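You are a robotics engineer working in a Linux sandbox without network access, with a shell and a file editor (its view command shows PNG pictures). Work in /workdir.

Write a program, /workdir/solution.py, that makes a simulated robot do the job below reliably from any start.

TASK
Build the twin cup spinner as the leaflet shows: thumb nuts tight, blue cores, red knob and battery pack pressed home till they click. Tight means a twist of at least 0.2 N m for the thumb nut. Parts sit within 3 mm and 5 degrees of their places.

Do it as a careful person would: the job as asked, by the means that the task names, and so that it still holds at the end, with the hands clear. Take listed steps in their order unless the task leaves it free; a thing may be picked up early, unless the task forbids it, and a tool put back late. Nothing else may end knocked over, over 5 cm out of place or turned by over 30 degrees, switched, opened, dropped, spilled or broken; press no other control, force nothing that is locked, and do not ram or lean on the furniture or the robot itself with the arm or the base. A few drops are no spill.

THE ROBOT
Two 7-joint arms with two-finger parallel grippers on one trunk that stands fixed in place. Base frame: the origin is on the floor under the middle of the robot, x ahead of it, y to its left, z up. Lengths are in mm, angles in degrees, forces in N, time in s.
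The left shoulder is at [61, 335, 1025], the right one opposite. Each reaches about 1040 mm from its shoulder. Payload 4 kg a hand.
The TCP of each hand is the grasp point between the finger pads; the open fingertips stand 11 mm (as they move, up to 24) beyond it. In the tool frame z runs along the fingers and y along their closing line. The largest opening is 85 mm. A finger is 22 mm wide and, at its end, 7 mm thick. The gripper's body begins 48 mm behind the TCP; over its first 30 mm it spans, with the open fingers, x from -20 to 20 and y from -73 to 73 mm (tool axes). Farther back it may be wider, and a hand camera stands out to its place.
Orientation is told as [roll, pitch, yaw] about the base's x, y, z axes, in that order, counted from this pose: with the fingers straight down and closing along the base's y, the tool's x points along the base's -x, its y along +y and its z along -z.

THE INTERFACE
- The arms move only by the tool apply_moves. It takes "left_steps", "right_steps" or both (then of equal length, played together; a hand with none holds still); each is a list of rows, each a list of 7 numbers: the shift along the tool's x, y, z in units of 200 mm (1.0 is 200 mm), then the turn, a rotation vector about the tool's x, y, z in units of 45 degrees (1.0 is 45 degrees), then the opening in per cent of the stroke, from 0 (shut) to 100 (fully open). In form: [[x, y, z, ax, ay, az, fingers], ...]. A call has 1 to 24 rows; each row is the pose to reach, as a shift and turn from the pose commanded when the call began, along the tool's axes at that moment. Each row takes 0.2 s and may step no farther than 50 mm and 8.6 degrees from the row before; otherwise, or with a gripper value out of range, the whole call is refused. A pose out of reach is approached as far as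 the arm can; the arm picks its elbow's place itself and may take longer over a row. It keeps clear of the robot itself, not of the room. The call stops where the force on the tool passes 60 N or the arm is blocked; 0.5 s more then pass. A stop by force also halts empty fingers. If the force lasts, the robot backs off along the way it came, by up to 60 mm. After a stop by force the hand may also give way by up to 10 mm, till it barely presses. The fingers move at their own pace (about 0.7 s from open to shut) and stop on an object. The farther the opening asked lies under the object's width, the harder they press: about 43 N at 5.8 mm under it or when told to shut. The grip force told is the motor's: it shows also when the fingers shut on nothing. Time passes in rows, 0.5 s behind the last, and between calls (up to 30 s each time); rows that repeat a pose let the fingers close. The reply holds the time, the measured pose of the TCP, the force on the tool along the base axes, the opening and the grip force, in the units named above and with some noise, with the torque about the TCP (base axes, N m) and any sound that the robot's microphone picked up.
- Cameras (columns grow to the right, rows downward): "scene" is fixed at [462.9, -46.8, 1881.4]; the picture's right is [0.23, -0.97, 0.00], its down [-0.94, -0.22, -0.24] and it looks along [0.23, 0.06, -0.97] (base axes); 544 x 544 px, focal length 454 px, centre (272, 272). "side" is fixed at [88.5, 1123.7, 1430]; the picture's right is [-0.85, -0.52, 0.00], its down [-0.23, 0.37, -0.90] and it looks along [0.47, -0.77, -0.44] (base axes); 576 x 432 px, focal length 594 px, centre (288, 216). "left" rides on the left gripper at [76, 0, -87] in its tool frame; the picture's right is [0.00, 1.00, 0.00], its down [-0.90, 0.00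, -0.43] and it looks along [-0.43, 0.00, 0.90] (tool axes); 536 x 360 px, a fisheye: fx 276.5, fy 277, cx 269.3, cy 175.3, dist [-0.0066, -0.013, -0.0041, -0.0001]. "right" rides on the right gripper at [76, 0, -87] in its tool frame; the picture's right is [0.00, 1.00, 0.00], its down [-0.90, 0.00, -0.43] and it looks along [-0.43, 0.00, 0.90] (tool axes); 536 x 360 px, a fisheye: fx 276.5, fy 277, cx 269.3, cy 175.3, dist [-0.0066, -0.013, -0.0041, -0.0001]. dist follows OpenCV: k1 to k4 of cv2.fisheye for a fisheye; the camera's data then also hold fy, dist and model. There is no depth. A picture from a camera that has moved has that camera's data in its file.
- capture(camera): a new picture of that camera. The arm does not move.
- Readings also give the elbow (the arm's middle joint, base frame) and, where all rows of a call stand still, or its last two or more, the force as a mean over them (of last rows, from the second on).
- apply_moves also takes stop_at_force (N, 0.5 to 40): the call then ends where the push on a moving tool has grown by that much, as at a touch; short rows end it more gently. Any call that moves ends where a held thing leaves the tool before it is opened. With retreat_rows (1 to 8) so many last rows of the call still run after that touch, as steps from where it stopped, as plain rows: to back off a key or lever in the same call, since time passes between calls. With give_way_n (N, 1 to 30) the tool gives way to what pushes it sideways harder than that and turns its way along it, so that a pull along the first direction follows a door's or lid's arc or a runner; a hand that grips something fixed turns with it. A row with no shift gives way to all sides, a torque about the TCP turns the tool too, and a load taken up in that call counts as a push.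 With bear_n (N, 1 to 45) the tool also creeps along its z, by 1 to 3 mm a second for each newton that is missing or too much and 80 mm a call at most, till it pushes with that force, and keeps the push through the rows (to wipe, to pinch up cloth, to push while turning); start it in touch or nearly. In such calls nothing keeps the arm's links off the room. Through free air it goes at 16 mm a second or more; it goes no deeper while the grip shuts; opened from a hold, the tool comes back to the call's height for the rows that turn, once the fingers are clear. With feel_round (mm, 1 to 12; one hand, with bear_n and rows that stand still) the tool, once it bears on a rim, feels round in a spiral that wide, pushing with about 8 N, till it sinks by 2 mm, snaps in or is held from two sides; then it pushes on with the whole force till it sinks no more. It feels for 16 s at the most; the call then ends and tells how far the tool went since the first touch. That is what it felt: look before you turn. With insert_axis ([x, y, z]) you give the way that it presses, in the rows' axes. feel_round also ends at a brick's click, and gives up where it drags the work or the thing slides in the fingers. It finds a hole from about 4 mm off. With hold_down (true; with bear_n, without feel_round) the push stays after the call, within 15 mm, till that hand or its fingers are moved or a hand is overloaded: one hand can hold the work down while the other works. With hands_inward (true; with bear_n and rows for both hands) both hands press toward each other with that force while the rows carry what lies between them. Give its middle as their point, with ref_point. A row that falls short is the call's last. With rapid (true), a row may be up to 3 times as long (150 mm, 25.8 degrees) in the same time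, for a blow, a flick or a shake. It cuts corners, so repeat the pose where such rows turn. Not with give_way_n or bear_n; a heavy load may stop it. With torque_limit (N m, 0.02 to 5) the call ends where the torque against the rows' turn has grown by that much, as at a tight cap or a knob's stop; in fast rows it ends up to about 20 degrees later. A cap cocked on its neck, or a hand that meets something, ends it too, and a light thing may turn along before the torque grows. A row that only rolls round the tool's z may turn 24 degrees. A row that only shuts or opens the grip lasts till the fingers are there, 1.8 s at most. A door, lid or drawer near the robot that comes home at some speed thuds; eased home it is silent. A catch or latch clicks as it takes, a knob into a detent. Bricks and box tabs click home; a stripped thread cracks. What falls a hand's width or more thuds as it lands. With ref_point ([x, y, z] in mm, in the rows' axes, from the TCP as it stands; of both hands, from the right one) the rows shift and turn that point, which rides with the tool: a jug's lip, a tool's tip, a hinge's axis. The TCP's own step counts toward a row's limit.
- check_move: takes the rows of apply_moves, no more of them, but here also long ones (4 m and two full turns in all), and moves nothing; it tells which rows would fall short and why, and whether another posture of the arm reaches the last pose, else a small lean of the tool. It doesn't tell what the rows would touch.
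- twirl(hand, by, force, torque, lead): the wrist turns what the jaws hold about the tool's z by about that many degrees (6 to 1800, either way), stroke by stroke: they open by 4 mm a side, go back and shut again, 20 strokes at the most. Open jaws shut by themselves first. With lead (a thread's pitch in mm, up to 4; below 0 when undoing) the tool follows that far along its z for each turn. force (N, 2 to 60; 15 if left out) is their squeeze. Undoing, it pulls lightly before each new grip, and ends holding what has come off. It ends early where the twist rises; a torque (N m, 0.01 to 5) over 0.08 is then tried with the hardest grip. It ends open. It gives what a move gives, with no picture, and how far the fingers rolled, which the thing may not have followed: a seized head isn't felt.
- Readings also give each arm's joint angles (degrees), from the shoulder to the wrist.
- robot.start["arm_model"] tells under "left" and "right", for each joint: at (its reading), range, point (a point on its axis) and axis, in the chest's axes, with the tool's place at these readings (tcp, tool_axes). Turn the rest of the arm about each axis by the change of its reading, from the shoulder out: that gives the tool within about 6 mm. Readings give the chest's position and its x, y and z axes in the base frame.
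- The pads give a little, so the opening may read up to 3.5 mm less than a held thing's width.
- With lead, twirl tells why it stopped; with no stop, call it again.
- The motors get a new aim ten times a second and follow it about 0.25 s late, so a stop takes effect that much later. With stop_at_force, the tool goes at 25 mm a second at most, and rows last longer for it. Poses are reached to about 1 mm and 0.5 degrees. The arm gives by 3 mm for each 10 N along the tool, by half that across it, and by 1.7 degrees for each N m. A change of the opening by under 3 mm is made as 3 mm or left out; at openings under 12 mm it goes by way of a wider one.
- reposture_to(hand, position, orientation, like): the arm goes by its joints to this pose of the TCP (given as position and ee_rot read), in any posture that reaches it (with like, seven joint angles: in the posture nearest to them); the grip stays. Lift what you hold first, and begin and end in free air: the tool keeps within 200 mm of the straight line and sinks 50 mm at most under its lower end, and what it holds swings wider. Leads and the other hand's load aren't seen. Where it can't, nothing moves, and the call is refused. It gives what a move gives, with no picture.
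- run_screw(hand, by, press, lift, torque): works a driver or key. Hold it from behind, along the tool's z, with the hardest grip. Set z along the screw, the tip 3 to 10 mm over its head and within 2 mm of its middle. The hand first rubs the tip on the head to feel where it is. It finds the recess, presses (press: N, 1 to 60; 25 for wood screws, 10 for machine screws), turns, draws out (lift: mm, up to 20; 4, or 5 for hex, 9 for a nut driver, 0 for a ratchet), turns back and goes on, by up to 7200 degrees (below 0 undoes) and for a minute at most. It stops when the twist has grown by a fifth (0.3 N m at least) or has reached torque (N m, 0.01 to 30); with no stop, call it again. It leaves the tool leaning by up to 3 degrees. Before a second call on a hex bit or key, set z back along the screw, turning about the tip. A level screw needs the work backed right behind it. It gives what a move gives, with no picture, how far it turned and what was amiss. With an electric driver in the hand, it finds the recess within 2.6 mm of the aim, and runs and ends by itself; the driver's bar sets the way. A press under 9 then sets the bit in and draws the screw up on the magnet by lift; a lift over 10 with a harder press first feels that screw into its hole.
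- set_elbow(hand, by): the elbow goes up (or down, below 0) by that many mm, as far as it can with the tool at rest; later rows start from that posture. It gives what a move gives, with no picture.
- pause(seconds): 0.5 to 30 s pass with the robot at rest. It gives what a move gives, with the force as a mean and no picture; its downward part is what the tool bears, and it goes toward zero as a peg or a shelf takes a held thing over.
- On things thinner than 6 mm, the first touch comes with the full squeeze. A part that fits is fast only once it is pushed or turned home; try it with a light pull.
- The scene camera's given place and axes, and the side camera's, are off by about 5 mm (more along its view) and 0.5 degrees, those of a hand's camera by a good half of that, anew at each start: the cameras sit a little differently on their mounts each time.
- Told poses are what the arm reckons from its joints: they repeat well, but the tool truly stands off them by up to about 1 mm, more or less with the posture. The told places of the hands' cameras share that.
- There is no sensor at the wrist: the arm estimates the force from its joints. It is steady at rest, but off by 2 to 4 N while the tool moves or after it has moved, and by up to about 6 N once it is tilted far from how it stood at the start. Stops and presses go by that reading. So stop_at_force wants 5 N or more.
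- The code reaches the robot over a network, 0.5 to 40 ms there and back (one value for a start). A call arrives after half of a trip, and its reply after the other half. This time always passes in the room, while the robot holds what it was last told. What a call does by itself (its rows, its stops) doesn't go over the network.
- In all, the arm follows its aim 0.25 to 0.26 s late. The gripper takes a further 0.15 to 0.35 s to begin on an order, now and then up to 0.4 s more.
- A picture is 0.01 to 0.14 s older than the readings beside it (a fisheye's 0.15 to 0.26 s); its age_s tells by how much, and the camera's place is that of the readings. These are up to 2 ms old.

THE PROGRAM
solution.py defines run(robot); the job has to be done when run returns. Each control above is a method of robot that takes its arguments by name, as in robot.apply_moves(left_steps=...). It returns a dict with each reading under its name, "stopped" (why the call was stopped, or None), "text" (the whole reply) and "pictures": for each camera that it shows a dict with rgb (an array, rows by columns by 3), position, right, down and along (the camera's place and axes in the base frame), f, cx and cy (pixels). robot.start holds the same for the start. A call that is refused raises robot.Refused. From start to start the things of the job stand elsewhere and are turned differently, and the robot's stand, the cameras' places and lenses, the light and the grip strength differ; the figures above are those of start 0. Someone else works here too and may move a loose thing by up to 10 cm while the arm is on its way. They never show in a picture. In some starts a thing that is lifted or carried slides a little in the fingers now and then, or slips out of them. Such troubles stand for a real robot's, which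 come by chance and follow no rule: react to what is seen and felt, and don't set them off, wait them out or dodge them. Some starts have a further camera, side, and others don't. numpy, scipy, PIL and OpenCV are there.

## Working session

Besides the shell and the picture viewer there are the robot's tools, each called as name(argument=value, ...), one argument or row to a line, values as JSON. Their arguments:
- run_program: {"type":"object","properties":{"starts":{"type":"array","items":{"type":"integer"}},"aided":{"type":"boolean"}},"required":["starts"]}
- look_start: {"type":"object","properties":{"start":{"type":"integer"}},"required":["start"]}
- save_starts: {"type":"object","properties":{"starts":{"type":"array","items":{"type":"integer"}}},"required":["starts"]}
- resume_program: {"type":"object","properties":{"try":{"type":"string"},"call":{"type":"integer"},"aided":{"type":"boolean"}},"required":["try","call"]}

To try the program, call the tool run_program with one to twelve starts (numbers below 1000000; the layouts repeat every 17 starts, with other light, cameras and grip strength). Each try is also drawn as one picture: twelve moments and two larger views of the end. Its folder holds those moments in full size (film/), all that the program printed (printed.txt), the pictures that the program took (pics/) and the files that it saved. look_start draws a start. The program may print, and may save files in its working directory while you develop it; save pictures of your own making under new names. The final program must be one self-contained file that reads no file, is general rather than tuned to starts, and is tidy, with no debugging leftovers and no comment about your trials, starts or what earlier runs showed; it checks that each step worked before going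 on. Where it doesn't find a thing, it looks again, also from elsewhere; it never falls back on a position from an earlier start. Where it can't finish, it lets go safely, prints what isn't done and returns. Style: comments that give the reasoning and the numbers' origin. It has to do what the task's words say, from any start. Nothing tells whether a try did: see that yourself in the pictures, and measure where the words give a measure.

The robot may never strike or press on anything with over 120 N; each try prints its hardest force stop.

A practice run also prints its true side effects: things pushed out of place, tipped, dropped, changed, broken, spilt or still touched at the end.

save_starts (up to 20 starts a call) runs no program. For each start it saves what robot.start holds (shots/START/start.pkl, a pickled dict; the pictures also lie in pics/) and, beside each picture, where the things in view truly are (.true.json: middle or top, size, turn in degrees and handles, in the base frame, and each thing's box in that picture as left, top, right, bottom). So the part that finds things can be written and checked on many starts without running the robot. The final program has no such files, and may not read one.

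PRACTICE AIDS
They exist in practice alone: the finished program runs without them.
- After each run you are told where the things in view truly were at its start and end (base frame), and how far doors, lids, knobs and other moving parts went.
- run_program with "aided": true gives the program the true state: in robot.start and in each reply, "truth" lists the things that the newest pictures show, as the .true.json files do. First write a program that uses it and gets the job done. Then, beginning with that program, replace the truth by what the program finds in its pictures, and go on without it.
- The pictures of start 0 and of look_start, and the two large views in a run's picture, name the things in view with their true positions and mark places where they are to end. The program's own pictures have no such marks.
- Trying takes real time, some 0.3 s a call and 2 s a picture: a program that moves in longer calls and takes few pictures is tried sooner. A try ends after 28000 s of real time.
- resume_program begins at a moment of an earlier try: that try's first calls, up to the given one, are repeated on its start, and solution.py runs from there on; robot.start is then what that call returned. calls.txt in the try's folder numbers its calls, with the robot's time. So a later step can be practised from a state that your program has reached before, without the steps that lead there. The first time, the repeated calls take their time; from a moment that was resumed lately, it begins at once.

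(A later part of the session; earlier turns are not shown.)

```bash
cd /workdir && cat src/c_vision.py src/e_arms.py src/f_grips.py
```

```text
# ---------------------------------------------------------------- pictures and edge fitting

# Colour classes by the logarithms of red over green and blue over green, and by brightness. Each camera's cast is
# taken out first, so that the table top reads TABLE_TINT. The limits run midway between the parts' measured hues.
TABLE_TINT = np.array([0.09, -0.16])
COLOURS = {
    "blue": lambda r, b, light: (r < -0.15) & (b > 0.22),
    "teal": lambda r, b, light: (r < -0.22) & (b < 0.12),
    "purple": lambda r, b, light: (b > 0.24) & (r > -0.12) & (b > r + 0.02),
    "pink": lambda r, b, light: (r > 0.16) & (b > 0.3 * r - 0.1) & (b < 0.8 * r) & (b > 0),
    "red": lambda r, b, light: (r > 0.42) & (b < 0.08 * r) & (b > -0.55 * r),
    "orange": lambda r, b, light: (r > 0.42) & (b < -0.7 * r) & (b > -1.9 * r) & (light > 70),
    "gold": lambda r, b, light: (r > -0.07) & (b < -0.22 - 1.65 * r) & (light > 30) | (light > 215) & (b < -4 * r - 0.1),
    "black": lambda r, b, light: (light < 88) & (np.abs(r) < 0.17) & (np.abs(b) < 0.17),
    "white": lambda r, b, light: (light > 105) & (np.abs(r) < 0.12) & (np.abs(b - r * 0.3) < 0.105) | (light > 246),
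    "grey": lambda r, b, light: (np.abs(r) < 0.12) & (np.abs(b - r * 0.3) < 0.105),
    "wood": lambda r, b, light: (r > 0.17) & (r < 0.45) & (b < -0.22) & (b > -0.22 - 1.65 * r),
    "table": lambda r, b, light: (light > 70) & (np.abs(r - 0.08) < 0.08) & (np.abs(b + 0.17) < 0.07),
}


class View:
    """One picture, its camera's pose and lens, and the hand that blocks part of it."""

    def __init__(self, picture, mount=np.eye(4), hand=None, cast=(0.0, 0.0)):
        axes = Rotation.from_matrix(np.array([picture["right"], picture["down"], picture["along"]]).T)
        self.told = pose(picture["position"], axes.as_matrix())
        self.frame = self.told @ mount
        self.hand, self.cast = hand, cast
        self.focal = np.array([picture["f"], picture.get("fy", picture["f"])])
        self.middle = np.array([picture["cx"], picture["cy"]]) - 0.5
        self.bend = picture["dist"] if picture.get("model") == "fisheye" else None
        self.rgb = cv2.GaussianBlur(np.asarray(picture["rgb"], np.float32), (0, 0), 0.5)
        self.size = np.array(self.rgb.shape[1::-1])
        red, green, blue = np.moveaxis(self.rgb, 2, 0)
        # Shadows change brightness and hardly hue, so hue counts for more in an edge's strength.
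        self.channels = np.stack([(red + green + blue) / 3, red - green, (red + green) / 2 - blue], -1)

    @property
    def place(self):
        return self.frame[:3, 3]

    def hues(self):
        smooth = cv2.GaussianBlur(self.rgb, (0, 0), 0.7) + 6
        return np.log(smooth[..., ::2] / smooth[..., 1:2])

    def coloured(self, *names):
        red, blue = np.moveaxis(self.hues() - self.cast, 2, 0)
        return np.any([COLOURS[name](red, blue, self.channels[..., 0]) for name in names], axis=0)

    def table_hues(self):
        """The hues at an even grid over the table. Its top lies midway between the white plate and the wood."""
        grid = np.stack(np.meshgrid(spread(520, 940, 8), spread(-540, 540, 8), [TABLE_TOP]), -1).reshape(-1, 3)
        pixels = self.project(grid)
        column, row = np.rint(pixels[self.inside(pixels) & (unit(grid - self.place)[:, 2] < -0.5)]).astype(int).T
        hues = self.hues()[row, column][self.channels[row, column, 0] > 90]
        return hues[np.abs(hues - np.median(hues, axis=0)).max(1) < 0.3] if len(hues) else hues

    def _bent(self, angle):
        return 1 + sum(k * angle ** (2 * n + 2) for n, k in enumerate(self.bend))

    def project(self, points):
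        local = (np.asarray(points, float) - self.place) @ self.frame[:3, :3]
        if self.bend is None:
            scale = 1 / np.maximum(local[..., 2], 1.0)
        else:
            radius = np.maximum(np.hypot(local[..., 0], local[..., 1]), 1e-9)
            angle = np.minimum(np.arctan2(radius, local[..., 2]), 1.5)
            scale = angle * self._bent(angle) / radius
        return self.middle + self.focal * local[..., :2] * scale[..., None]

    def rays(self, pixels):
        flat = (np.asarray(pixels, float) - self.middle) / self.focal
        if self.bend is not None:
            angle = radius = np.maximum(np.linalg.norm(flat, axis=-1, keepdims=True), 1e-9)
            for _ in range(6):
                angle = radius / self._bent(angle)
            flat = flat * np.tan(np.minimum(angle, 1.5)) / radius
        return unit(np.concatenate([flat, np.ones_like(flat[..., :1])], -1)) @ self.frame[:3, :3].T

    def on_level(self, pixels, height):
        rays = self.rays(pixels)
        return self.place + rays * (height - self.place[2]) / np.minimum(rays[..., 2:], -0.05)

    def inside(self, pixels, border=5):
        good = ((pixels > border) & (pixels < self.size - border)).all(-1)
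        if self.bend is not None:
            # The fisheye's picture ends in a black ring, about 1.03 focal lengths from its middle.
            good &= np.linalg.norm((pixels - self.middle) / self.focal, axis=-1) < 1.0
        return good

    def read(self, image, pixels):
        pixels = np.asarray(pixels, np.float32)
        return cv2.remap(image, pixels[..., 0], pixels[..., 1], cv2.INTER_LINEAR, borderMode=cv2.BORDER_REPLICATE)

    def slope(self, points, normals):
        """Pixels along each normal for each mm that its point moves."""
        here = self.project(points)
        return np.stack([((self.project(points + 0.05 * e) - here) * normals).sum(1) / 0.05 for e in (X, Y, Z)], 1)

    def covered(self, points, bodies, grow=0.3):
        hidden = np.zeros(len(points), bool)
        rays = unit(points - self.place)
        for body in bodies:
            toward = body.centre - self.place
            near = np.linalg.norm(np.cross(rays, toward), axis=1) < body.radius + 2
            if near.any():
                back = inverse(body.frame)
                hidden[near] |= body.shape.hides(carry(back, self.place), carry(back, points[near]), grow)
        return hidden


class Outline:
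    """The edge samples of a body that a view shows, with the strength of the picture's edges across each."""

    PITCH = 0.5

    def __init__(self, view, body, others, reach):
        self.view, self.body = view, body
        eye = carry(inverse(body.frame), view.place)
        edges = body.shape.edges
        sharp, curved = edges[edges[:, 6] == 0], edges[edges[:, 6] > 0]
        points, tangents = [sharp[:, :3]], [sharp[:, 3:6]]
        toward = eye - curved[:, :3]
        toward -= curved[:, 3:6] * (toward * curved[:, 3:6]).sum(1, keepdims=True)
        lean = np.minimum(curved[:, 6:7] / np.maximum(np.linalg.norm(toward, axis=1, keepdims=True), 1e-6), 1)
        for side in (-1, 1):
            out = side * unit(np.cross(curved[:, 3:6], toward)) * np.sqrt(1 - lean ** 2) + unit(toward) * lean
            keep = (lean[:, 0] < 0.5) & (~curved[:, 7:].any(1) | ((out * curved[:, 7:]).sum(1) > 0.69))
            points.append((curved[:, :3] + out * curved[:, 6:7])[keep])
            tangents.append(curved[keep, 3:6])
        points, tangents = np.vstack(points), np.vstack(tangents)
        keep = ~body.shape.hides(eye, points, -0.25)
        world = carry(body.frame, points)
        pixels = view.project(world)
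        along = view.project(carry(body.frame, points + tangents * 0.2)) - pixels
        keep &= view.inside(pixels) & (np.abs((unit(points - eye) * tangents).sum(1)) < 0.97)
        blockers = [b for b in others if b is not body]
        keep[keep] = ~view.covered(world[keep] + unit(view.place - world[keep]) * 2.5, blockers)
        if view.hand is not None and body.kind != "fingers":
            keep[keep] = ~view.covered(world[keep], [view.hand], 1.0)
        keep[keep] = ~self._crowded(body.shape, eye, points[keep], tangents[keep], view.focal[0])
        self.points, self.pixels, along = points[keep], pixels[keep], unit(along[keep])
        self.normals = along[:, ::-1] * [1, -1]
        self.offsets = np.arange(-reach - 1, reach + 1.01, self.PITCH)
        self.strength = np.zeros((len(self.points), len(self.offsets)))
        if len(self.points):
            steps = np.arange(-reach - 1.5, reach + 1.51, self.PITCH)[None, :, None] * self.normals[:, None]
            profile = sum(view.read(view.channels, self.pixels[:, None] + steps + k * along[:, None])
                          for k in (-1, 0, 1)) / 3
            light = 25 + profile[..., 0].mean(1, keepdims=True)
            if body.shape.tint is not None:
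                profile = profile @ body.shape.tint[:, None]
            self.strength = np.linalg.norm(profile[:, 2:] - profile[:, :-2], axis=2) / light

    @staticmethod
    def _crowded(shape, eye, points, tangents, focal):
        """Creases within 4 pixels of the body's border: the border's stronger edge would be taken for them."""
        rays = unit(points - eye)
        across = unit(np.cross(tangents, rays)) * np.linalg.norm(points - eye, axis=1, keepdims=True) / focal
        tests = np.vstack([points + 25 * rays + k * across for k in (-0.5, 0.5, -4, 4)])
        within = shape.hides(eye, tests, 0.0).reshape(4, -1)
        return within[:2].all(0) & (~within[2:].all(0) | (shape.tint is not None))

    def world(self):
        return carry(self.body.frame, self.points)

    def rate(self, frame):
        """Pixels across each edge for a shift (mm) and turn (degrees) of the body in that frame's axes."""
        world = self.world()
        slope = self.view.slope(world, self.normals)
        spin = np.cross(world - frame[:3, 3], slope) * np.pi / 180
        return np.hstack([slope @ frame[:3, :3], spin @ frame[:3, :3]])

    def match(self, reach):
        """Picks each sample's nearest strong edge: its offset in pixels and a weight from 0 to 1."""
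        s = self.strength
        peak = np.zeros_like(s, bool)
        peak[:, 1:-1] = (s[:, 1:-1] >= s[:, :-2]) & (s[:, 1:-1] > s[:, 2:])
        worth = peak * s / (s + 0.15) * np.exp(-0.5 * (self.offsets / (0.8 * reach)) ** 2)
        rows, best = np.arange(len(s)), np.clip(worth.argmax(1), 1, s.shape[1] - 2)
        before, top, after = s[rows, best - 1], s[rows, best], s[rows, best + 1]
        fine = np.clip(0.5 * (before - after) / np.minimum(before - 2 * top + after, -1e-9), -1, 1)
        return self.offsets[best] + fine * self.PITCH, peak[rows, best] * top ** 2 / (top ** 2 + 0.04 ** 2)

    def hits(self):
        """For each sample, from 0 to 1, how well it lies on an edge of the picture."""
        offset, weight = self.match(1.5)
        return weight * np.exp(-0.5 * offset ** 2)


def twisted(frame, about, twist):
    """The frame after a shift and turn that are given in the axes of the frame about."""
    return about @ pose(twist[:3], turn(twist[3:])) @ inverse(about) @ frame


class Freedom:
    """Lets bodies or views move together: each in the axes of a frame, by about sigma (3 x mm, 3 x degrees)."""

    def __init__(self, sigma, things, frames):
        self.sigma = np.maximum(np.array(sigma, float), 1e-4)
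        self.members = list(zip(things, [np.array(frame) for frame in frames]))
        self.total = np.zeros(6)
        self.doubt = self.sigma

    def apply(self, twist):
        self.total = self.total + twist
        for thing, frame in self.members:
            thing.frame = twisted(thing.frame, frame, twist)

    def rate(self, outline):
        out = np.zeros((len(outline.points), 6))
        for thing, frame in self.members:
            if thing is outline.body or thing is outline.view:
                out += outline.rate(frame) * (1 if thing is outline.body else -1)
        return out


def search(pairs, freedom, spans, others):
    """Tries a grid of twists, spans wide to each side, and applies the one that meets most edges."""
    outlines = [o for o in (Outline(view, body, others, 22) for view, body in pairs) if len(o.points)]
    if not outlines:
        return
    rate = np.vstack([freedom.rate(o) for o in outlines])
    strength = np.vstack([o.strength for o in outlines])
    strength = cv2.GaussianBlur(np.float32(strength / (strength + 0.12)), (7, 1), 1.2)
    strength[:, [0, -1]] = np.median(strength)
    # The grid's steps move the outline by about 1.3 pixels each.
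    speed = np.sqrt((rate ** 2).mean(0))
    steps = [np.linspace(-s, s, 2 * min(int(s * v / 0.9) + (s > 0), 14) + 1) for s, v in zip(spans, speed)]
    grid = np.stack(np.meshgrid(*steps), -1).reshape(-1, 6)
    stride = 1 + len(grid) * len(rate) // 2000000
    rate, strength = rate[::stride], strength[::stride]
    cell = np.clip(np.rint(grid @ rate.T / Outline.PITCH).astype(int) + strength.shape[1] // 2, 0,
                   strength.shape[1] - 1)
    score = strength[np.arange(len(rate)), cell].mean(1)
    score -= 0.004 * ((grid / np.maximum(spans, 1e-6)) ** 2).sum(1)
    freedom.apply(grid[score.argmax()])


def fit(pairs, freedoms, others, reaches=(3, 2, 1.5)):
    """Moves the freedoms till the bodies' edges lie on those of the pictures (robust Gauss-Newton)."""
    prior = np.concatenate([f.sigma for f in freedoms]) ** -2.0
    for reach in reaches:
        outlines = [o for o in (Outline(view, body, others, reach) for view, body in pairs) if len(o.points)]
        if not outlines:
            return
        rate = np.vstack([np.hstack([f.rate(o) for f in freedoms]) for o in outlines])
        offset, weight = np.hstack([o.match(reach) for o in outlines])
        total, step = np.concatenate([f.total for f in freedoms]), np.zeros(len(prior))
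        for scale in (0.6, 0.45, 0.3, 0.3, 0.3):
            # Neighbouring samples err together, so each counts as if it were good to a pixel only.
            share = weight / (1 + ((offset - rate @ step) / (scale * reach)) ** 2) ** 2
            normal = rate.T @ (rate * share[:, None]) + np.diag(prior)
            step = np.linalg.solve(normal, rate.T @ (share * offset) - prior * total)
        doubts = np.sqrt(np.diag(np.linalg.inv(normal)))
        for n, freedom in enumerate(freedoms):
            freedom.apply(step[6 * n:6 * n + 6])
            freedom.doubt = doubts[6 * n:6 * n + 6]


# ---------------------------------------------------------------- the arms

UPPER_ARM, FOREARM, HAND = 420.8, 314.4, 309.0  # from robot.start["arm_model"]
LONGEST_REACH = 718.0  # Shoulder to wrist; the stretched arm measures 735, but follows badly near that.
FINGERS_DOWN = np.diag([1.0, -1.0, -1.0])  # with the camera on the far side, where the wrist's roll is centred
FAST, BRISK = 45.0, 14.0  # mm a row: above everything, and down among the parts
TURN_PER_ROW = 7.8


def tool_axes(roll, lean=(0, 0, 0)):
    """The tool's axes with its camera at the bearing roll, then leant by a level turn vector."""
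    return turn(lean) @ turn(Z * roll) @ FINGERS_DOWN


def lean_and_roll(frame):
    lean = unit(np.cross(-Z, frame[:3, 2])) * angle_between(-Z, frame[:3, 2])
    return lean, bearing(turn(-lean) @ frame[:3, 0])


def backed(frames, by):
    """Tool poses drawn back along their fingers."""
    return frames @ pose(-by * Z)


class Arm:
    """One arm: its readings, its reach, its camera and what it holds."""

    def __init__(self, robot, name):
        self.robot, self.name = robot, name
        self.side = 1 if name == "left" else -1
        self.shoulder = np.add(robot.start["chest position"], [61, 335 * self.side, 0.3])
        self.mount, self.cast = np.eye(4), np.zeros(2)
        self.opening = WIDEST
        self.load, self.load_pose, self.load_origin = None, None, None
        self.read(robot.start)

    def read(self, reply):
        axes = Rotation.from_euler("xyz", reply[self.name + "_ee_rot"], degrees=True).as_matrix()
        self.frame = pose(reply[self.name + "_position"], axes @ np.diag([-1.0, 1.0, -1.0]))
        self.width = float(np.clip(reply[self.name + "_gripper_width"], 0, WIDEST))
        self.force = np.array(reply[self.name + "_wrist_force"])
        self.reply = reply
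        if self.load:
            self.load.frame = self.frame @ self.load_pose
        return reply

    @property
    def place(self):
        return self.frame[:3, 3]

    def hand(self, whole=False):
        return Body("hand", hand_shape(round(self.width), whole), self.frame)

    def posture(self, frames):
        """For tool poses, with the elbow up: the wrist's distance from the shoulder, its bend and its roll."""
        x, z = frames[..., :3, 0], frames[..., :3, 2]
        span = frames[..., :3, 3] - HAND * z - self.shoulder
        far, along = np.linalg.norm(span, axis=-1, keepdims=True), unit(span)
        cosine = np.clip((far ** 2 + FOREARM ** 2 - UPPER_ARM ** 2) / (2 * far * FOREARM), -1, 1)
        forearm = along * cosine - unit(Z - along * along[..., 2:]) * np.sqrt(1 - cosine ** 2)
        hinge = unit(np.cross(forearm, z))
        bend = np.degrees(np.arccos(np.clip((forearm * z).sum(-1), -1, 1)))
        return far[..., 0], bend, np.degrees(np.arctan2((x * hinge).sum(-1), (x * np.cross(z, hinge)).sum(-1)))

    def effort(self, frames, slack=0.0):
        """How awkward tool poses are, about 1 for each thing that is. Out of the joints' ranges it is infinite."""
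        far, bend, roll = self.posture(frames)
        lean = np.degrees(np.arccos(np.clip(-frames[..., 2, 2], -1, 1)))
        fine = (far < LONGEST_REACH + slack) & (far > 330) & (bend > 18) & (bend < 110) & (np.abs(roll) < 150)
        cost = (lean / 30) ** 2 + (roll / 140) ** 4 + (np.maximum(far - 695, 0) / 25) ** 2
        return np.where(fine & (lean < 52), cost + (np.maximum(35 - bend, 0) / 12) ** 2, np.inf)

    def way(self, *stops, pace=FAST):
        """Rows from here through the stops. The wrist rolls the way round that keeps it off its end stops."""
        poses, start = [], self.frame
        for stop in stops:
            ends = []
            for frame in (start, stop):
                lean, roll = lean_and_roll(frame)
                centred = bearing(frame[:3, 3] - HAND * frame[:3, 2] - self.shoulder) + self.posture(frame)[2]
                ends.append(np.concatenate([frame[:3, 3], lean, [centred + wrapped(roll - centred)]]))
            change = ends[1] - ends[0]
            count = int(max(length(change[:3]) / pace, length(change[3:]) / TURN_PER_ROW)) + 1
            # The arm cuts corners unless it is given a row's time to catch up.
            poses += poses[-1:] + [pose(at[:3], tool_axes(at[6], at[3:6]))
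                                   for at in np.linspace(ends[0], ends[1], count + 1)[1:]]
            start = stop
        return poses

    def rows(self, poses):
        steps = [inverse(self.frame) @ frame for frame in poses]
        share = float(np.clip(100 * self.opening / WIDEST, 0, 100))
        return [[*(step[:3, 3] / 200).tolist(), *(turn_vector(step) / 45).tolist(), share] for step in steps]

    def move(self, *stops, pace=FAST, rest=0):
        poses = self.way(*stops, pace=pace)
        drive({self: poses + poses[-1:] * rest})

    def feel(self, poses, **options):
        """One call that may end early, at a touch."""
        return self.read(self.robot.apply_moves(**{self.name + "_steps": self.rows(poses)}, **options))

    def grip(self, opening):
        self.opening = opening
        self.feel([self.frame])

    def look(self):
        return View(self.robot.capture(camera=self.name)["pictures"][self.name], self.mount, self.hand(), self.cast)


def drive(ways):
    """Plays each arm's list of poses, all at once; an arm that is through first waits at its end."""
    count = max(len(poses) for poses in ways.values())
    for first in range(0, count, 24):
        parts = {arm: (poses + poses[-1:] * count)[first:min(first + 24, count)] for arm, poses in ways.items()}
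        robot = next(iter(ways)).robot
        reply = robot.apply_moves(**{arm.name + "_steps": arm.rows(poses) for arm, poses in parts.items()})
        for arm in ways:
            arm.read(reply)
        if reply["stopped"]:
            raise Trouble(f"a move was stopped: {reply['stopped']}")
        for arm, poses in parts.items():
            miss = inverse(arm.frame) @ poses[-1]
            if length(miss[:3, 3]) > 5 or length(turn_vector(miss)) > 3:
                raise Trouble(f"the {arm.name} arm fell short of a pose")


# ---------------------------------------------------------------- choosing a grip

# Where a part can be pinched: a point midway between the pads, the closing line (None: any line across the part's
# round axis), the width there, how far the fingertips go past the point, and a cost for being second best.
PINCHES = {
    "pan": [((0, 0, 13), Y, 55.6, 6, 0), ((49, 0, 13), X, 2.5, 6, 2.5), ((-49, 0, 13), X, 2.5, 6, 2.5),
            ((0, 26.5, 13), unit(Y - 0.057 * Z), 2.5, 6, 2), ((0, -26.5, 13), unit(Y + 0.057 * Z), 2.5, 6, 2)],
    "block": [((0, 0, 45), X, 13.8, 9, 0)],
    "arbor": [((13.5, 0, 0), None, 15.8, 6, 0), ((-42, 0, 0), None, 15.8, 6, 0.3)],
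    "bar": [((0, 0, 3.85), X, 13.9, 6, 0)],
    "nut": [((0, 0, 9), None, 25.3, 5.5, 0)],
    "gear": [((8.5, 0, 0), None, 62.5, 6, 0), ((22.5, 0, 0), None, 25.9, 6, 0.5)],
    "core": [((-28, 0, 0), None, 55.9, 7, 0)],
    "battery": [((0, 0, 21), Y, 47.6, 6, 0), ((0, 0, 21), X, 31.8, 6, 0.2), ((0, 0, 20), Z, 39.6, 5, 1)],
    "motor": [((0, 0, 56), Y, 41.6, 8, 0), ((0, 0, 65), X, 41.6, 7, 1.5)],
    "knob": [((0, 0, 8), None, 24.6, 5, 0)],
    "guard": [((0, 0, 97.5), X, 13.4, 6, 0)],
    "stud": [((0, 0, STUD_TOP - 14), None, 5.8, 9, 0), ((0, 0, STUD_TOP - 6), None, 5.8, 5, 2)],
}
STANDOFF = 35.0  # The fingers come in along their length from this far back.


@functools.lru_cache(maxsize=None)
def grips(kind):
    """Every way to hold a kind of part: the tool's poses in the part's axes, the widths and the costs."""
    frames, widths, costs = [], [], []
    for centre, closing, width, past, cost in PINCHES[kind]:
        if closing is None:
            axis = np.eye(3)[ROUND[kind]]
            lines, step = [turn(axis * angle) @ np.roll(axis, 1) for angle in range(0, 360, 10)], 10
        else:
            axis, lines, step = unit(np.cross(closing, np.roll(np.rint(closing), 1))), [closing, -closing], 5
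        for line in lines:
            for along in turn(np.outer(range(0, 360, step), line)) @ axis:
                axes = np.stack([np.cross(line, along), line, along], 1)
                for shallower in (0, 2, 4):
                    frames.append(pose(centre + along * (past - shallower - tip_reach(width)), axes))
                    widths.append(width)
                    costs.append(cost + 0.3 * shallower)
    return np.array(frames), np.array(widths), np.array(costs)


def twins(kind, frame):
    """The poses in which a part is the same as in this one."""
    if kind in ROUND:
        return [frame @ pose(axes=turn(np.eye(3)[ROUND[kind]] * angle)) for angle in range(0, 360, 10)]
    return [frame, frame @ pose(yaw=180)] if kind in TWOFOLD else [frame]


def lowest(body):
    return body.corners[:, 2].min()


def highest(body):
    return body.corners[:, 2].max()


class Room:
    """Tells how much room the hand has among some bodies."""

    PLENTY = 7.0

    def __init__(self, bodies):
        self.bodies, self.memory = bodies, {}
        self.cloud = np.vstack([np.zeros((0, 3))] + [body.skin for body in bodies
                                                     if body.kind not in ("table", "wall", "tray", "plate")])

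    def around(self, frame, opening):
        key = (np.rint(frame * 50).astype(int).tobytes(), round(opening))
        if key not in self.memory:
            # The hand's corners find flat faces, and the bodies' skins find edges and pins.
            hand = Body("hand", hand_shape(round(opening), True), frame)
            corners = hand.corners
            self.memory[key] = min([hand.gap(self.cloud, self.PLENTY)]
                                   + [body.gap(corners, self.PLENTY) for body in self.bodies])
        return self.memory[key]

    def opening(self, frames, width, gaps):
        """The cost for lack of room at these poses, and the opening that shares the room best with the part."""
        best = (-np.inf, 0)
        for gap in gaps:
            opening = float(np.clip(width + 2 * gap, 13, WIDEST))
            room = min(self.around(frame, opening) for frame in frames)
            best = max(best, (min(room, gap, self.around(frames[0], width)), opening))
            if room >= gap or room < -4:
                break
        return (max(gaps[0] - best[0], 0) / 4) ** 2 + 1 / best[0] if best[0] > 0.7 else np.inf, best[1]


class Plan:
    """How a part gets to a goal: by which arm and grip, with what openings to take it and to let it go."""

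    def __init__(self, cost, arm, grip, width, goal, take_opening, release_opening):
        self.cost, self.arm, self.grip, self.width, self.goal = cost, arm, grip, width, goal
        self.take_opening, self.release_opening = take_opening, release_opening


def plan_carry(part, goals, arms, others, ceiling, lead_in=np.zeros(3), most_lean=52, camera_side=np.zeros(3)):
    """The cheapest way to take a part and set it at one of the goals; None if there is none.

    The part comes to its goal from lead_in away, with the tool leaning by most_lean at the most and,
    if it can be, with the camera toward camera_side.
    """
    frames, widths, costs = grips(part.kind)
    keep = (part.frame @ frames)[:, 2, 2] < -0.6
    frames, widths, costs = frames[keep], widths[keep], costs[keep]
    goals = np.array(goals)
    takes, sets = part.frame @ frames, goals[:, None] @ frames
    rises = [pose(Z * (ceiling - lowest(part))), pose(lead_in * [1, 1, 0] + Z * (ceiling - lowest(part.at(goals[0]))))]
    totals = []
    for arm in arms:
        total = costs + arm.effort(takes) + 1.5 * arm.effort(sets) - sets[..., :3, 0] @ camera_side
        total += np.abs(arm.posture(takes)[2] - arm.posture(sets)[2]) / 200
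        total += np.abs(arm.posture(takes)[2] - arm.posture(arm.frame)[2]) / 300
        fine = np.isfinite(arm.effort(rises[0] @ takes, 7) + arm.effort(rises[1] @ sets, 7))
        totals.append(np.where(fine & (-sets[..., 2, 2] >= np.cos(np.radians(most_lean))), total, np.inf))
    totals, room, itself, best = np.array(totals), Room(others), Room([part]), None
    for index in np.argsort(totals, axis=None):
        arm, goal, n = np.unravel_index(index, totals.shape)
        cost = totals[arm, goal, n]
        if cost >= (best.cost if best else np.inf) or len(room.memory) > 1500:
            break
        cramped, take_opening = room.opening([takes[n], backed(takes[n], STANDOFF)], widths[n], (7, 5, 3.5, 2.5))
        if cost + cramped >= (best.cost if best else np.inf) or itself.around(takes[n], take_opening) < 0.7:
            continue
        cost += cramped
        cramped, release_opening = room.opening([sets[goal, n], shifted(sets[goal, n], lead_in)], widths[n], (4, 2.5))
        if cost + cramped < (best.cost if best else np.inf):
            best = Plan(cost + cramped, arms[arm], frames[n], widths[n], goals[goal], take_opening, release_opening)
    return best
```

```bash
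cd /workdir && cat src/d_finding.py
```

```text
# ---------------------------------------------------------------- finding parts

WORK_DEPTH = 910.0  # Beyond this x no hand gets down to the table; the leaflet stands there.
CHANCE = np.random.default_rng(0)
UPRIGHT, ON_BACK, ON_FRONT, ON_LEFT, ON_RIGHT, UPSIDE_DOWN = (
    turn(v) for v in (0 * X, -90 * Y, 90 * Y, -90 * X, 90 * X, 180 * X))


class Look:
    """What tells a kind of part: its colours, the ways it can lie (the usual one first), how high the tray's
    cradles hold it, a mark that shows which way round it is, and the turns that leave its outline much the same."""

    def __init__(self, colours, count, rests, cradle=0.0, mark=None, flips=()):
        self.colours, self.count, self.rests, self.cradle, self.mark = colours.split(), count, rests, cradle, mark
        self.flips = [pose(pivot, turn(vector)) @ pose(np.negative(pivot)) for pivot, vector in flips]


# Large parts of clear colour come first: once found, they explain pixels that could pass for the others.
LOOKS = {
    "core": Look("blue", 2, [UPRIGHT, ON_BACK, ON_FRONT], 15.5, flips=[((-30, 0, 0), 180 * Z)]),
    "pan": Look("pink", 2, [UPRIGHT, UPSIDE_DOWN, ON_LEFT]),
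    "guard": Look("purple", 1, [UPRIGHT, ON_BACK]),
    "block": Look("teal", 2, [UPRIGHT, ON_BACK]),
    "motor": Look("teal", 1, [UPRIGHT, ON_FRONT, ON_LEFT, ON_RIGHT], 0, ("gold", blocks(([-54, -15, 37], [-43, 15, 67]))),
                  [((0, 0, 0), angle * Z) for angle in (90, 180, 270)]),
    "arbor": Look("white", 2, [UPRIGHT], 11.5, ("gold", blocks(([79, -11, -11], [87, 11, 11]))), [((0, 0, 0), 180 * Z)]),
    "gear": Look("gold", 2, [UPRIGHT, ON_BACK, ON_FRONT], 16.2, flips=[((5, 0, 0), 180 * Z)]),
    "bar": Look("black", 2, [UPRIGHT, ON_BACK], 10.0),
    "battery": Look("black grey orange", 1, [UPRIGHT, ON_BACK, ON_LEFT, UPSIDE_DOWN], 0,
                    ("orange", blocks(([15, -24, 30], [16.5, 24, 40]), ([-16.5, -24, 30], [-15, 24, 40]))),
                    [((0, 0, 19.8), vector) for vector in (180 * X, 90 * Y, -90 * Y)]),
    "knob": Look("red", 1, [UPRIGHT, ON_BACK]),
    "nut": Look("gold", 4, [UPRIGHT, ON_BACK, UPSIDE_DOWN]),
}


class Rays:
    """Sample rays through the pixels of a colour (worth more than 0) and through those around them (less)."""

    def __init__(self, kind, views, known, near, reach, count=900):
        look, rows = LOOKS[kind], []
        front = next(body.place[0] for body in known if body.kind == "table")
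        # Parts lie on or near the trays, which are 260 mm wide.
        sides = [body.place[1] + reach for body in known if body.kind == "tray" for reach in (-260, 260)]
        solid = [body for body in known if body.kind in LOOKS or body.kind in ("plate", "base")]
        for view in views:
            own = view.coloured(*look.colours)
            mark = view.coloured(look.mark[0]) if look.mark else np.zeros_like(own)
            # The pixels of another part may lie in front of this one, so they count less than bare ground.
            bare = view.coloured("table", "wood")
            close = cv2.dilate(own.astype(np.uint8), np.ones((19, 19))) > 0
            step = 1 if kind in ("nut", "knob") else 2
            row, column = np.array(np.nonzero(close[::step, ::step])) * step
            pixels = np.stack([column, row], 1)
            ends = view.on_level(pixels, TABLE_TOP - 10)
            rays = unit(ends - view.place)
            keep = view.inside(pixels) & (rays[:, 2] < -0.45) & (ends[:, 0] < WORK_DEPTH + 60)
            keep &= (view.on_level(pixels, TABLE_TOP)[:, 0] > front) & (ends[:, 1] > min(sides)) & (ends[:, 1] < max(sides))
            keep &= np.linalg.norm(np.cross(rays, near - view.place), axis=1) < reach
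            keep[keep] = ~view.covered(ends[keep], solid, 1.5)
            if view.hand is not None:
                keep[keep] = ~view.covered(ends[keep], [view.hand], 2.5)
            worth = np.where(own, 1.0, np.where(bare, -1.0, -0.4))[row, column]
            rows.append(np.column_stack([np.tile(view.place, (len(ends), 1)), ends, worth, mark[row, column]])[keep])
        rows = np.vstack(rows)
        marks = rows[rows[:, 7] > 0]
        self.marks = marks[CHANCE.permutation(len(marks))[:80]]
        self.mark_worth = 3.0 * len(marks) / max(len(self.marks), 1)
        # Rays of the colour itself are the rarer ones and tell more, so up to half of the sample goes to them.
        parts = [part.copy() for part in (rows[rows[:, 6] > 0], rows[rows[:, 6] <= 0])]
        for part in parts:
            part[:, 6] *= max(len(part) / (count // 2), 1)
        self.rows = np.vstack([part[CHANCE.permutation(len(part))[:count // 2]] for part in parts])
        self.kind = kind

    def score(self, axes, places, stride=1):
        def hits(shape, rows, grow=0.0):
            eyes, ends = (np.matmul(rows[None, :, k:k + 3] - places[:, None], axes).reshape(-1, 3) for k in (0, 3))
            return shape.hides(eyes, ends, grow).reshape(len(places), -1)

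        # The colour has to end where the part does: what spills over its outline belongs to something larger.
        rows = self.rows[::stride]
        inner, own = hits(SHAPES[self.kind], rows), rows[:, 6] > 0
        spill = hits(SHAPES[self.kind], rows[own], 6.0) & ~inner[:, own]
        total = (inner @ rows[:, 6] - 0.5 * spill @ rows[own, 6]) * stride
        if len(self.marks):
            total += hits(LOOKS[self.kind].mark[1], self.marks).sum(1) * self.mark_worth
        return total


def guesses(rays, near, reach, rests, loose):
    """The poses that cover most of a part's colour, best first, by random trials and their refinement.

    A part that is not loose stands level; a loose one may also lean on something.
    """
    kind = rays.kind
    model = Body(kind, SHAPES[kind], np.eye(4))
    seeds = rays.rows[rays.rows[:, 6] > 0]
    if len(seeds) < 20:
        return []
    count, lines, brood = 500 + 300 * len(rests), 8, 16
    rest = np.array(rests)[CHANCE.integers(len(rests), size=count)]
    axes = turn(np.outer(CHANCE.uniform(0, 360, count), Z)) @ rest
    floors = [0.0, TRAY_THICKNESS, TRAY_THICKNESS + LOOKS[kind].cradle]
    heights = TABLE_TOP + CHANCE.choice(floors, count) + np.abs(rest[:, 2]) @ (model.high - model.middle)
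    seeds = seeds[CHANCE.integers(len(seeds), size=count)]
    centres = seeds[:, :3] + (seeds[:, 3:6] - seeds[:, :3]) * ((heights - seeds[:, 2]) / (seeds[:, 5] - seeds[:, 2]))[:, None]

    def rated(axes, centres, stride=1):
        far = (np.linalg.norm((centres - near)[:, :2], axis=1) > reach) | (centres[:, 0] > WORK_DEPTH)
        return rays.score(axes, centres - axes @ model.middle, stride) - 1e6 * far

    # No spot gets more than half of the lines of search, lest one patch of colour take them all.
    scores, best = rated(axes, centres, 3), []
    for n in np.argsort(-scores):
        if len(best) < lines and sum(length(centres[n] - centres[k]) < 1.5 * model.radius for k in best) < lines // 2:
            best.append(n)
    best = (best * lines)[:lines]
    axes, centres = axes[best], centres[best]
    for size in np.geomspace(0.3 * model.radius + 2, 0.7, 12):
        wobble = CHANCE.normal(size=(lines, brood, 6)) * size * CHANCE.choice([0.15, 1], (lines, brood, 6))
        wobble[:, 0] = 0
        wobble *= [1, 1, 0.3, 0.7 * loose, 0.7 * loose, 1]
        new_axes = turn(np.degrees(wobble[..., 3:].reshape(-1, 3)) / model.radius) @ np.repeat(axes, brood, 0)
        new_centres = (centres[:, None] + wobble[..., :3]).reshape(-1, 3)
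        scores = rated(new_axes, new_centres)
        best = scores.reshape(lines, brood).argmax(1) + brood * np.arange(lines)
        axes, centres, scores = new_axes[best], new_centres[best], scores[best]
    return [(scores[n], model.at(pose(centres[n] - axes[n] @ model.middle, axes[n])))
            for n in np.argsort(-scores) if scores[n] > 0]


def edge_hits(body, views, others):
    return np.concatenate([Outline(view, body, others, 1.5).hits() for view in views])


def joint_support(bodies, views, others):
    """How well the views bear bodies out: the share of their visible edges that they show."""
    hits = np.concatenate([edge_hits(body, views, others) for body in bodies])
    return hits.sum() / (len(hits) + 8)


def support(body, views, others):
    return joint_support([body], views, others)


def evidence(body, views, others, par=0.45):
    """Ranks poses of one part: an edge that shows counts for a pose, one that fails to counts against it."""
    return (edge_hits(body, views, others) - par).sum()


def refine(bodies, views, others, sigma, spans=(), reaches=(3, 2, 1.5)):
    """Fits bodies that move as one to the views, first by a search over each of the spans.

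    Shifts and turns are about the first body's centre, in level axes with x along its longest side.
    """
    first = bodies[0]
    frame = pose(first.centre, yaw=bearing(first.frame[:3, (first.high - first.low).argmax()]))
    freedom = Freedom(sigma, bodies, [frame] * len(bodies))
    pairs = [(view, body) for view in views for body in bodies]
    for span in spans:
        search(pairs, freedom, span, others + bodies)
    fit(pairs, [freedom], others + bodies, reaches)


def levelled(body):
    """The body with its steepest axis set upright."""
    axes = body.frame[:3, :3]
    axis = np.abs(axes[2]).argmax()
    up = axes[:, axis] * np.sign(axes[2, axis])
    level = turn(unit(np.cross(up, Z)) * angle_between(up, Z)) @ axes
    return body.at(pose(body.centre - level @ body.middle, level))


def ground(points, known):
    """The height of the table, tray or plate under each point."""
    height = np.full(len(points), TABLE_TOP)
    for body in known:
        if body.kind in ("tray", "plate"):
            local = carry(inverse(body.frame), points)
            height[(np.abs(local[:, :2]) < body.high[:2]).all(1)] = body.place[2]
    return height


def lowered(body, known):
    """The body moved up or down till it just touches the ground."""
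    skin = body.skin
    return body.at(shifted(body.frame, Z * (ground(skin, known) - skin[:, 2]).max()))


def ways_to_lie(body, known):
    """The poses near the body's in which it can be at rest: level, on its cradle, or leaning on a board's edge."""
    level = lowered(levelled(body), known)
    ways = [level]
    if LOOKS[body.kind].cradle:
        ways.append(level.at(shifted(level.frame, Z * LOOKS[body.kind].cradle)))
    for board in (b for b in known if b.kind in ("tray", "plate")):
        local = carry(inverse(board.frame), body.centre)[:2]
        beyond = np.abs(local) - board.high[:2]
        if -3 < beyond.max() < body.radius:
            outward = board.frame[:3, beyond.argmax()] * np.sign(local[beyond.argmax()])
            for angle in (8, 16, 28, 42):
                axes = turn(np.cross(Z, outward) * angle) @ level.frame[:3, :3]
                ways.append(lowered(body.at(pose(body.centre - axes @ body.middle, axes)), known))
    return ways


def slid(body, views, known):
    """A long part moved along itself to where most of its cross edges show; its long edges fit anywhere."""
    axis, shifts = body.frame[:3, (body.high - body.low).argmax()], spread(-70, 70, 0.7)
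    score = np.zeros(len(shifts))
    for view in views:
        outline = Outline(view, body, known, 1)
        if len(outline.points):
            slope = view.slope(outline.world(), outline.normals)
            cross = np.abs(unit(slope) @ axis) > 0.4
            pixels = view.project(outline.world()[cross, None] + shifts[:, None] * axis)
            step = 0.7 * outline.normals[cross, None]
            if cross.any():
                one, other = view.read(view.channels, pixels + step), view.read(view.channels, pixels - step)
                change = np.linalg.norm(one - other, axis=2) / (25 + (one + other)[..., 0] / 2)
                score += (change / (change + 0.15) * view.inside(pixels)).sum(0)
    return body.at(shifted(body.frame, axis * shifts[score.argmax()]))


def settle(body, views, known):
    """A loose part fitted in the best of the ways that it can lie, or freely if none of them will do."""
    slide = [5 + body.radius / 10, 0, 0, 0, 0, 0]
    options = []
    for way in ways_to_lie(body, known):
        lean = 0 if np.abs(way.frame[2, :3]).max() > 0.9999 else 4
        refine([way], views, known, [8, 8, 0.3, lean, lean, 5], [[6, 6, 0, 0, 0, min(200 / body.radius, 4)], slide])
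        if body.kind in ("arbor", "bar"):
            way = slid(way, views, known)
            refine([way], views, known, [2, 2, 0.3, lean, lean, 1])
        # A fit with more freedom always matches a little better, so it has to win by a margin.
        options.append((evidence(way, views, known, 0.48 if lean else 0.45), way))
    best = max(options, key=lambda pair: pair[0])
    if support(best[1], views, known) < 0.6:
        free = body.at(body.frame)
        refine([free], views, known, [5, 5, 4, 8, 8, 5], [slide], (4, 3, 2, 1.5))
        best = max(best, (evidence(free, views, known, 0.6), free), key=lambda pair: pair[0])
    return best[1]


def find(kind, views, known, near=(700, 0, TABLE_TOP), reach=700, anyhow=False):
    """The likeliest part of a kind that the known bodies don't account for; None if the views show none."""
    look, near = LOOKS[kind], np.array(near, float)
    rests = look.rests if anyhow or kind == "battery" else [UPRIGHT]
    loose = anyhow or kind in ("nut", "knob", "battery", "motor", "pan")
    decoys = []
    for attempt in range(4):
        rays = Rays(kind, views, known + decoys, near, reach + length(np.ptp(SHAPES[kind].corners, axis=0)) / 2)
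        options, found, tried = guesses(rays, near, reach, rests, loose), [], []
        for score, guess in options:
            if len(tried) < 3 and score > 0.4 * options[0][0] and not any(alike(guess, other) for other in tried):
                best_views = facing(views, guess, known)
                body = settle(guess, best_views, known)
                tried += [guess]
                if not any(alike(body, other) for _, other in found):
                    for way in [body] + [settle(body.at(body.frame @ flip), best_views, known) for flip in look.flips]:
                        # True parts show over 0.6 of their edges, and mere patches of their colour under 0.45.
                        if support(way, best_views, known) > 0.5:
                            colour = max(rays.score(way.frame[None, :3, :3], way.place[None])[0], 0)
                            found.append((evidence(way, best_views, known) * colour, way))
        if found or not tried:
            return max(found, key=lambda pair: pair[0])[1] if found else None
        # The first miss may be bad luck in the trials; after that, what was tried is set aside.
        decoys += tried if attempt else []
    return None


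def facing(views, body, others=(), most=3):
    """The few views that show a body best: near, not at the picture's rim, and not hidden."""
    points = body.skin[::len(body.shape.skin) // 30 + 1]
    solid = [other for other in others if other is not body and other.kind in LOOKS]

    def worth(view):
        toward = body.centre - view.place
        seen = view.inside(view.project(points))
        seen[seen] = ~view.covered(points[seen], solid + [view.hand])
        return seen.mean() / length(toward) * np.clip(unit(toward) @ view.frame[:3, 2] - 0.4, 0.0, 0.5)

    worths = np.array([worth(view) for view in views])
    return [views[n] for n in np.argsort(-worths)[:most] if worths[n] >= 0.3 * worths.max()]


def alike(body, other):
    """Whether two poses of a kind fill about the same space in the same way."""
    apart = turn_vector(inverse(body.frame) @ other.frame)
    if body.kind in ROUND:
        apart = angle_between(body.frame[:3, ROUND[body.kind]], other.frame[:3, ROUND[body.kind]])
    elif body.kind in TWOFOLD:
        apart = min(length(apart), length(turn_vector(inverse(body.frame) @ other.frame @ pose(yaw=180))))
    return length(apart) < 12 and length(body.centre - other.centre) < 8


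def find_table(views):
    """The table as a body, its origin on the front edge: there the top's colour gives way to the floor's."""
    xs = spread(400, 580, 2)
    grid = np.stack(np.meshgrid(xs, spread(-500, 500, 10), [TABLE_TOP]), -1)[:, :, 0]
    votes = np.zeros(len(xs))
    for view in views:
        pixels = view.project(grid)
        seen = view.inside(pixels)
        if view.hand is not None:
            seen &= ~view.covered(grid.reshape(-1, 3), [view.hand], 3).reshape(seen.shape)
        light = view.read(view.channels, pixels)[..., 0] * view.read(np.float32(view.coloured("table")), pixels)
        votes[3:-3] += ((light[:, 6:] - light[:, :-6]) * (seen[:, 6:] & seen[:, :-6])).sum(0)
    return Body("table", blocks(([0, -900, -40], [700, 900, 0])), pose([xs[votes.argmax()], 0, TABLE_TOP]))


def find_boards(kind, count, views, table):
    """Plates or trays: in a plan of the table, the rectangles that are most of their colour inside and least outside."""
    colour, top = ("white", PLATE_THICKNESS) if kind == "plate" else ("wood", TRAY_THICKNESS)
    cell, steps = 4.0, np.arange(-190, 191)
    grid = np.stack(np.meshgrid(700 + cell * steps, cell * steps, [TABLE_TOP + top]), -1)[:, :, 0]
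    within = (grid[..., 0] > table.place[0]) & (grid[..., 0] < WORK_DEPTH + 40) & (np.abs(grid[..., 1]) < 650)
    votes, looks = np.zeros((2, *within.shape), np.float32)
    for view in views:
        pixels = view.project(grid)
        seen = within & view.inside(pixels) & (unit(grid - view.place)[..., 2] < -0.6)
        if view.hand is not None:
            seen[seen] = ~view.covered(grid[seen], [view.hand], 3)
        other = view.coloured("table", "wood" if kind == "plate" else "table")
        votes += seen * view.read(np.float32(view.coloured(colour)) - other, pixels)
        looks += seen
    plan, boards = votes / (looks + np.float32(0.5)), []
    size = np.rint(SHAPES[kind].corners.max(0)[:2] / cell).astype(int) * 2 + 1
    for _ in range(count):
        options = []
        for yaw in np.arange(-90, 90, 1.5):
            warp = cv2.getRotationMatrix2D((190, 190), yaw, 1)
            turned = cv2.warpAffine(plan, warp, plan.shape)
            inner, outer = (cv2.boxFilter(turned, -1, tuple(size + rim), normalize=False) for rim in (0, 8))
            _, score, _, spot = cv2.minMaxLoc(2 * inner - outer)
            options.append((score, yaw, *(cv2.invertAffineTransform(warp) @ [*spot, 1] - 190) * cell))
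        _, yaw, x, y = max(options)
        boards.append(Body(kind, SHAPES[kind], pose([700 + x, y, TABLE_TOP + top], yaw=yaw)))
        plan[(np.abs(carry(inverse(boards[-1].frame), grid)[..., :2]) < boards[-1].high[:2]).all(-1)] = -0.5
        refine(boards[-1:], views, [], [5, 5, 0, 0, 0, 2], [[5, 5, 0, 0, 0, 1.5]])
    return boards


def find_work(work, views, table):
    """Moves the plate and all on it to where the views show them.

    The plate's outline fits either way round; what stands on it tells which.
    """
    plate, options = find_boards("plate", 1, views, table)[0], []
    for frame in (plate.frame, plate.frame @ pose(yaw=180), work[0].frame):
        trial = [body.at(frame @ inverse(work[0].frame) @ body.frame) for body in work]
        near = facing(views, trial[0], most=6)
        refine(trial, near, [], [5, 5, 0, 0, 0, 3], [[4, 4, 0, 0, 0, 1.5]])
        options.append((joint_support(trial[1:], near, trial), trial))
    proof, best = max(options, key=lambda pair: pair[0])
    if proof < 0.4:
        raise Trouble("the base is not to be seen")
    for body, moved in zip(work, best):
        body.frame = moved.frame
    return work


def find_clutter(views, known):
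    """Points of the table that hold something else than parts of the job, or that no view shows to be bare."""
    grid = np.stack(np.meshgrid(spread(480, 960, 8), spread(-640, 640, 8), [TABLE_TOP + 1]), -1).reshape(-1, 3)
    grid = grid[ground(grid, known) == TABLE_TOP]
    solid = [body for body in known if body.kind not in ("table", "wall")]
    bare, looks = np.zeros((2, len(grid)))
    for view in views:
        pixels = view.project(grid)
        seen = view.inside(pixels) & (unit(grid - view.place)[:, 2] < -0.5)
        seen[seen] = ~view.covered(grid[seen], solid + [view.hand], 2)
        bare += seen * view.read(np.float32(view.coloured("table")), pixels[None])[0]
        looks += seen
    # Deep shadow along a board's edge is no clutter.
    edge = np.any([ground(grid + 14 * way, known) > TABLE_TOP for way in (X, -X, Y, -Y)], axis=0)
    return grid[(bare < 0.4 * looks + 0.1) & ~edge]


def seat_on_pads(views):
    """A first fit of a hand camera's place on its mount, by where the open pads show."""
    mount = Freedom([2.5, 2.5, 2.5, 0.3, 0.3, 0.3], views, [view.frame for view in views])
    pairs = [(view, Body("fingers", pad_edges(WIDEST), view.hand.frame)) for view in views]
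    search(pairs, mount, [7, 7, 6, 0, 0, 0], [])
    fit(pairs, [mount], [])


def calibrate(cameras, groups, known):
    """Fits each hand camera's seat on its mount, with the hand's own pads and groups of bodies on the table.

    The pads fix the camera's place in the tool, and the things seen from several places fix its axes.
    """
    pairs, freedoms = [], []
    for views in cameras:
        mount = Freedom([2.5, 2.5, 2.5, 0.3, 0.3, 0.3], views, [view.frame for view in views])
        errors = [inverse(view.told) @ view.frame for view in views]
        mount.total = np.concatenate([errors[0][:3, 3], turn_vector(errors[0])])
        freedoms.append(mount)
        for view in views:
            # The arm's own error moves hand and camera together, differently in each posture.
            pads = Body("fingers", pad_edges(WIDEST), view.hand.frame)
            freedoms.append(Freedom([0.6, 0.6, 0.6, 0.1, 0.1, 0.12], [view, pads], [pads.frame] * 2))
            pairs += [(view, body) for body in [pads] + sum(groups, [])]
    for group in groups:
        freedoms.append(Freedom([5, 5, 0, 0, 0, 3], group, [pose(group[0].centre)] * len(group)))
    fit(pairs, freedoms, known, (5, 4, 3, 2, 2, 1.5))
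    mounts = [pose(f.total[:3], turn(f.total[3:])) for f in freedoms if f.sigma[0] == 2.5]
    return mounts
```

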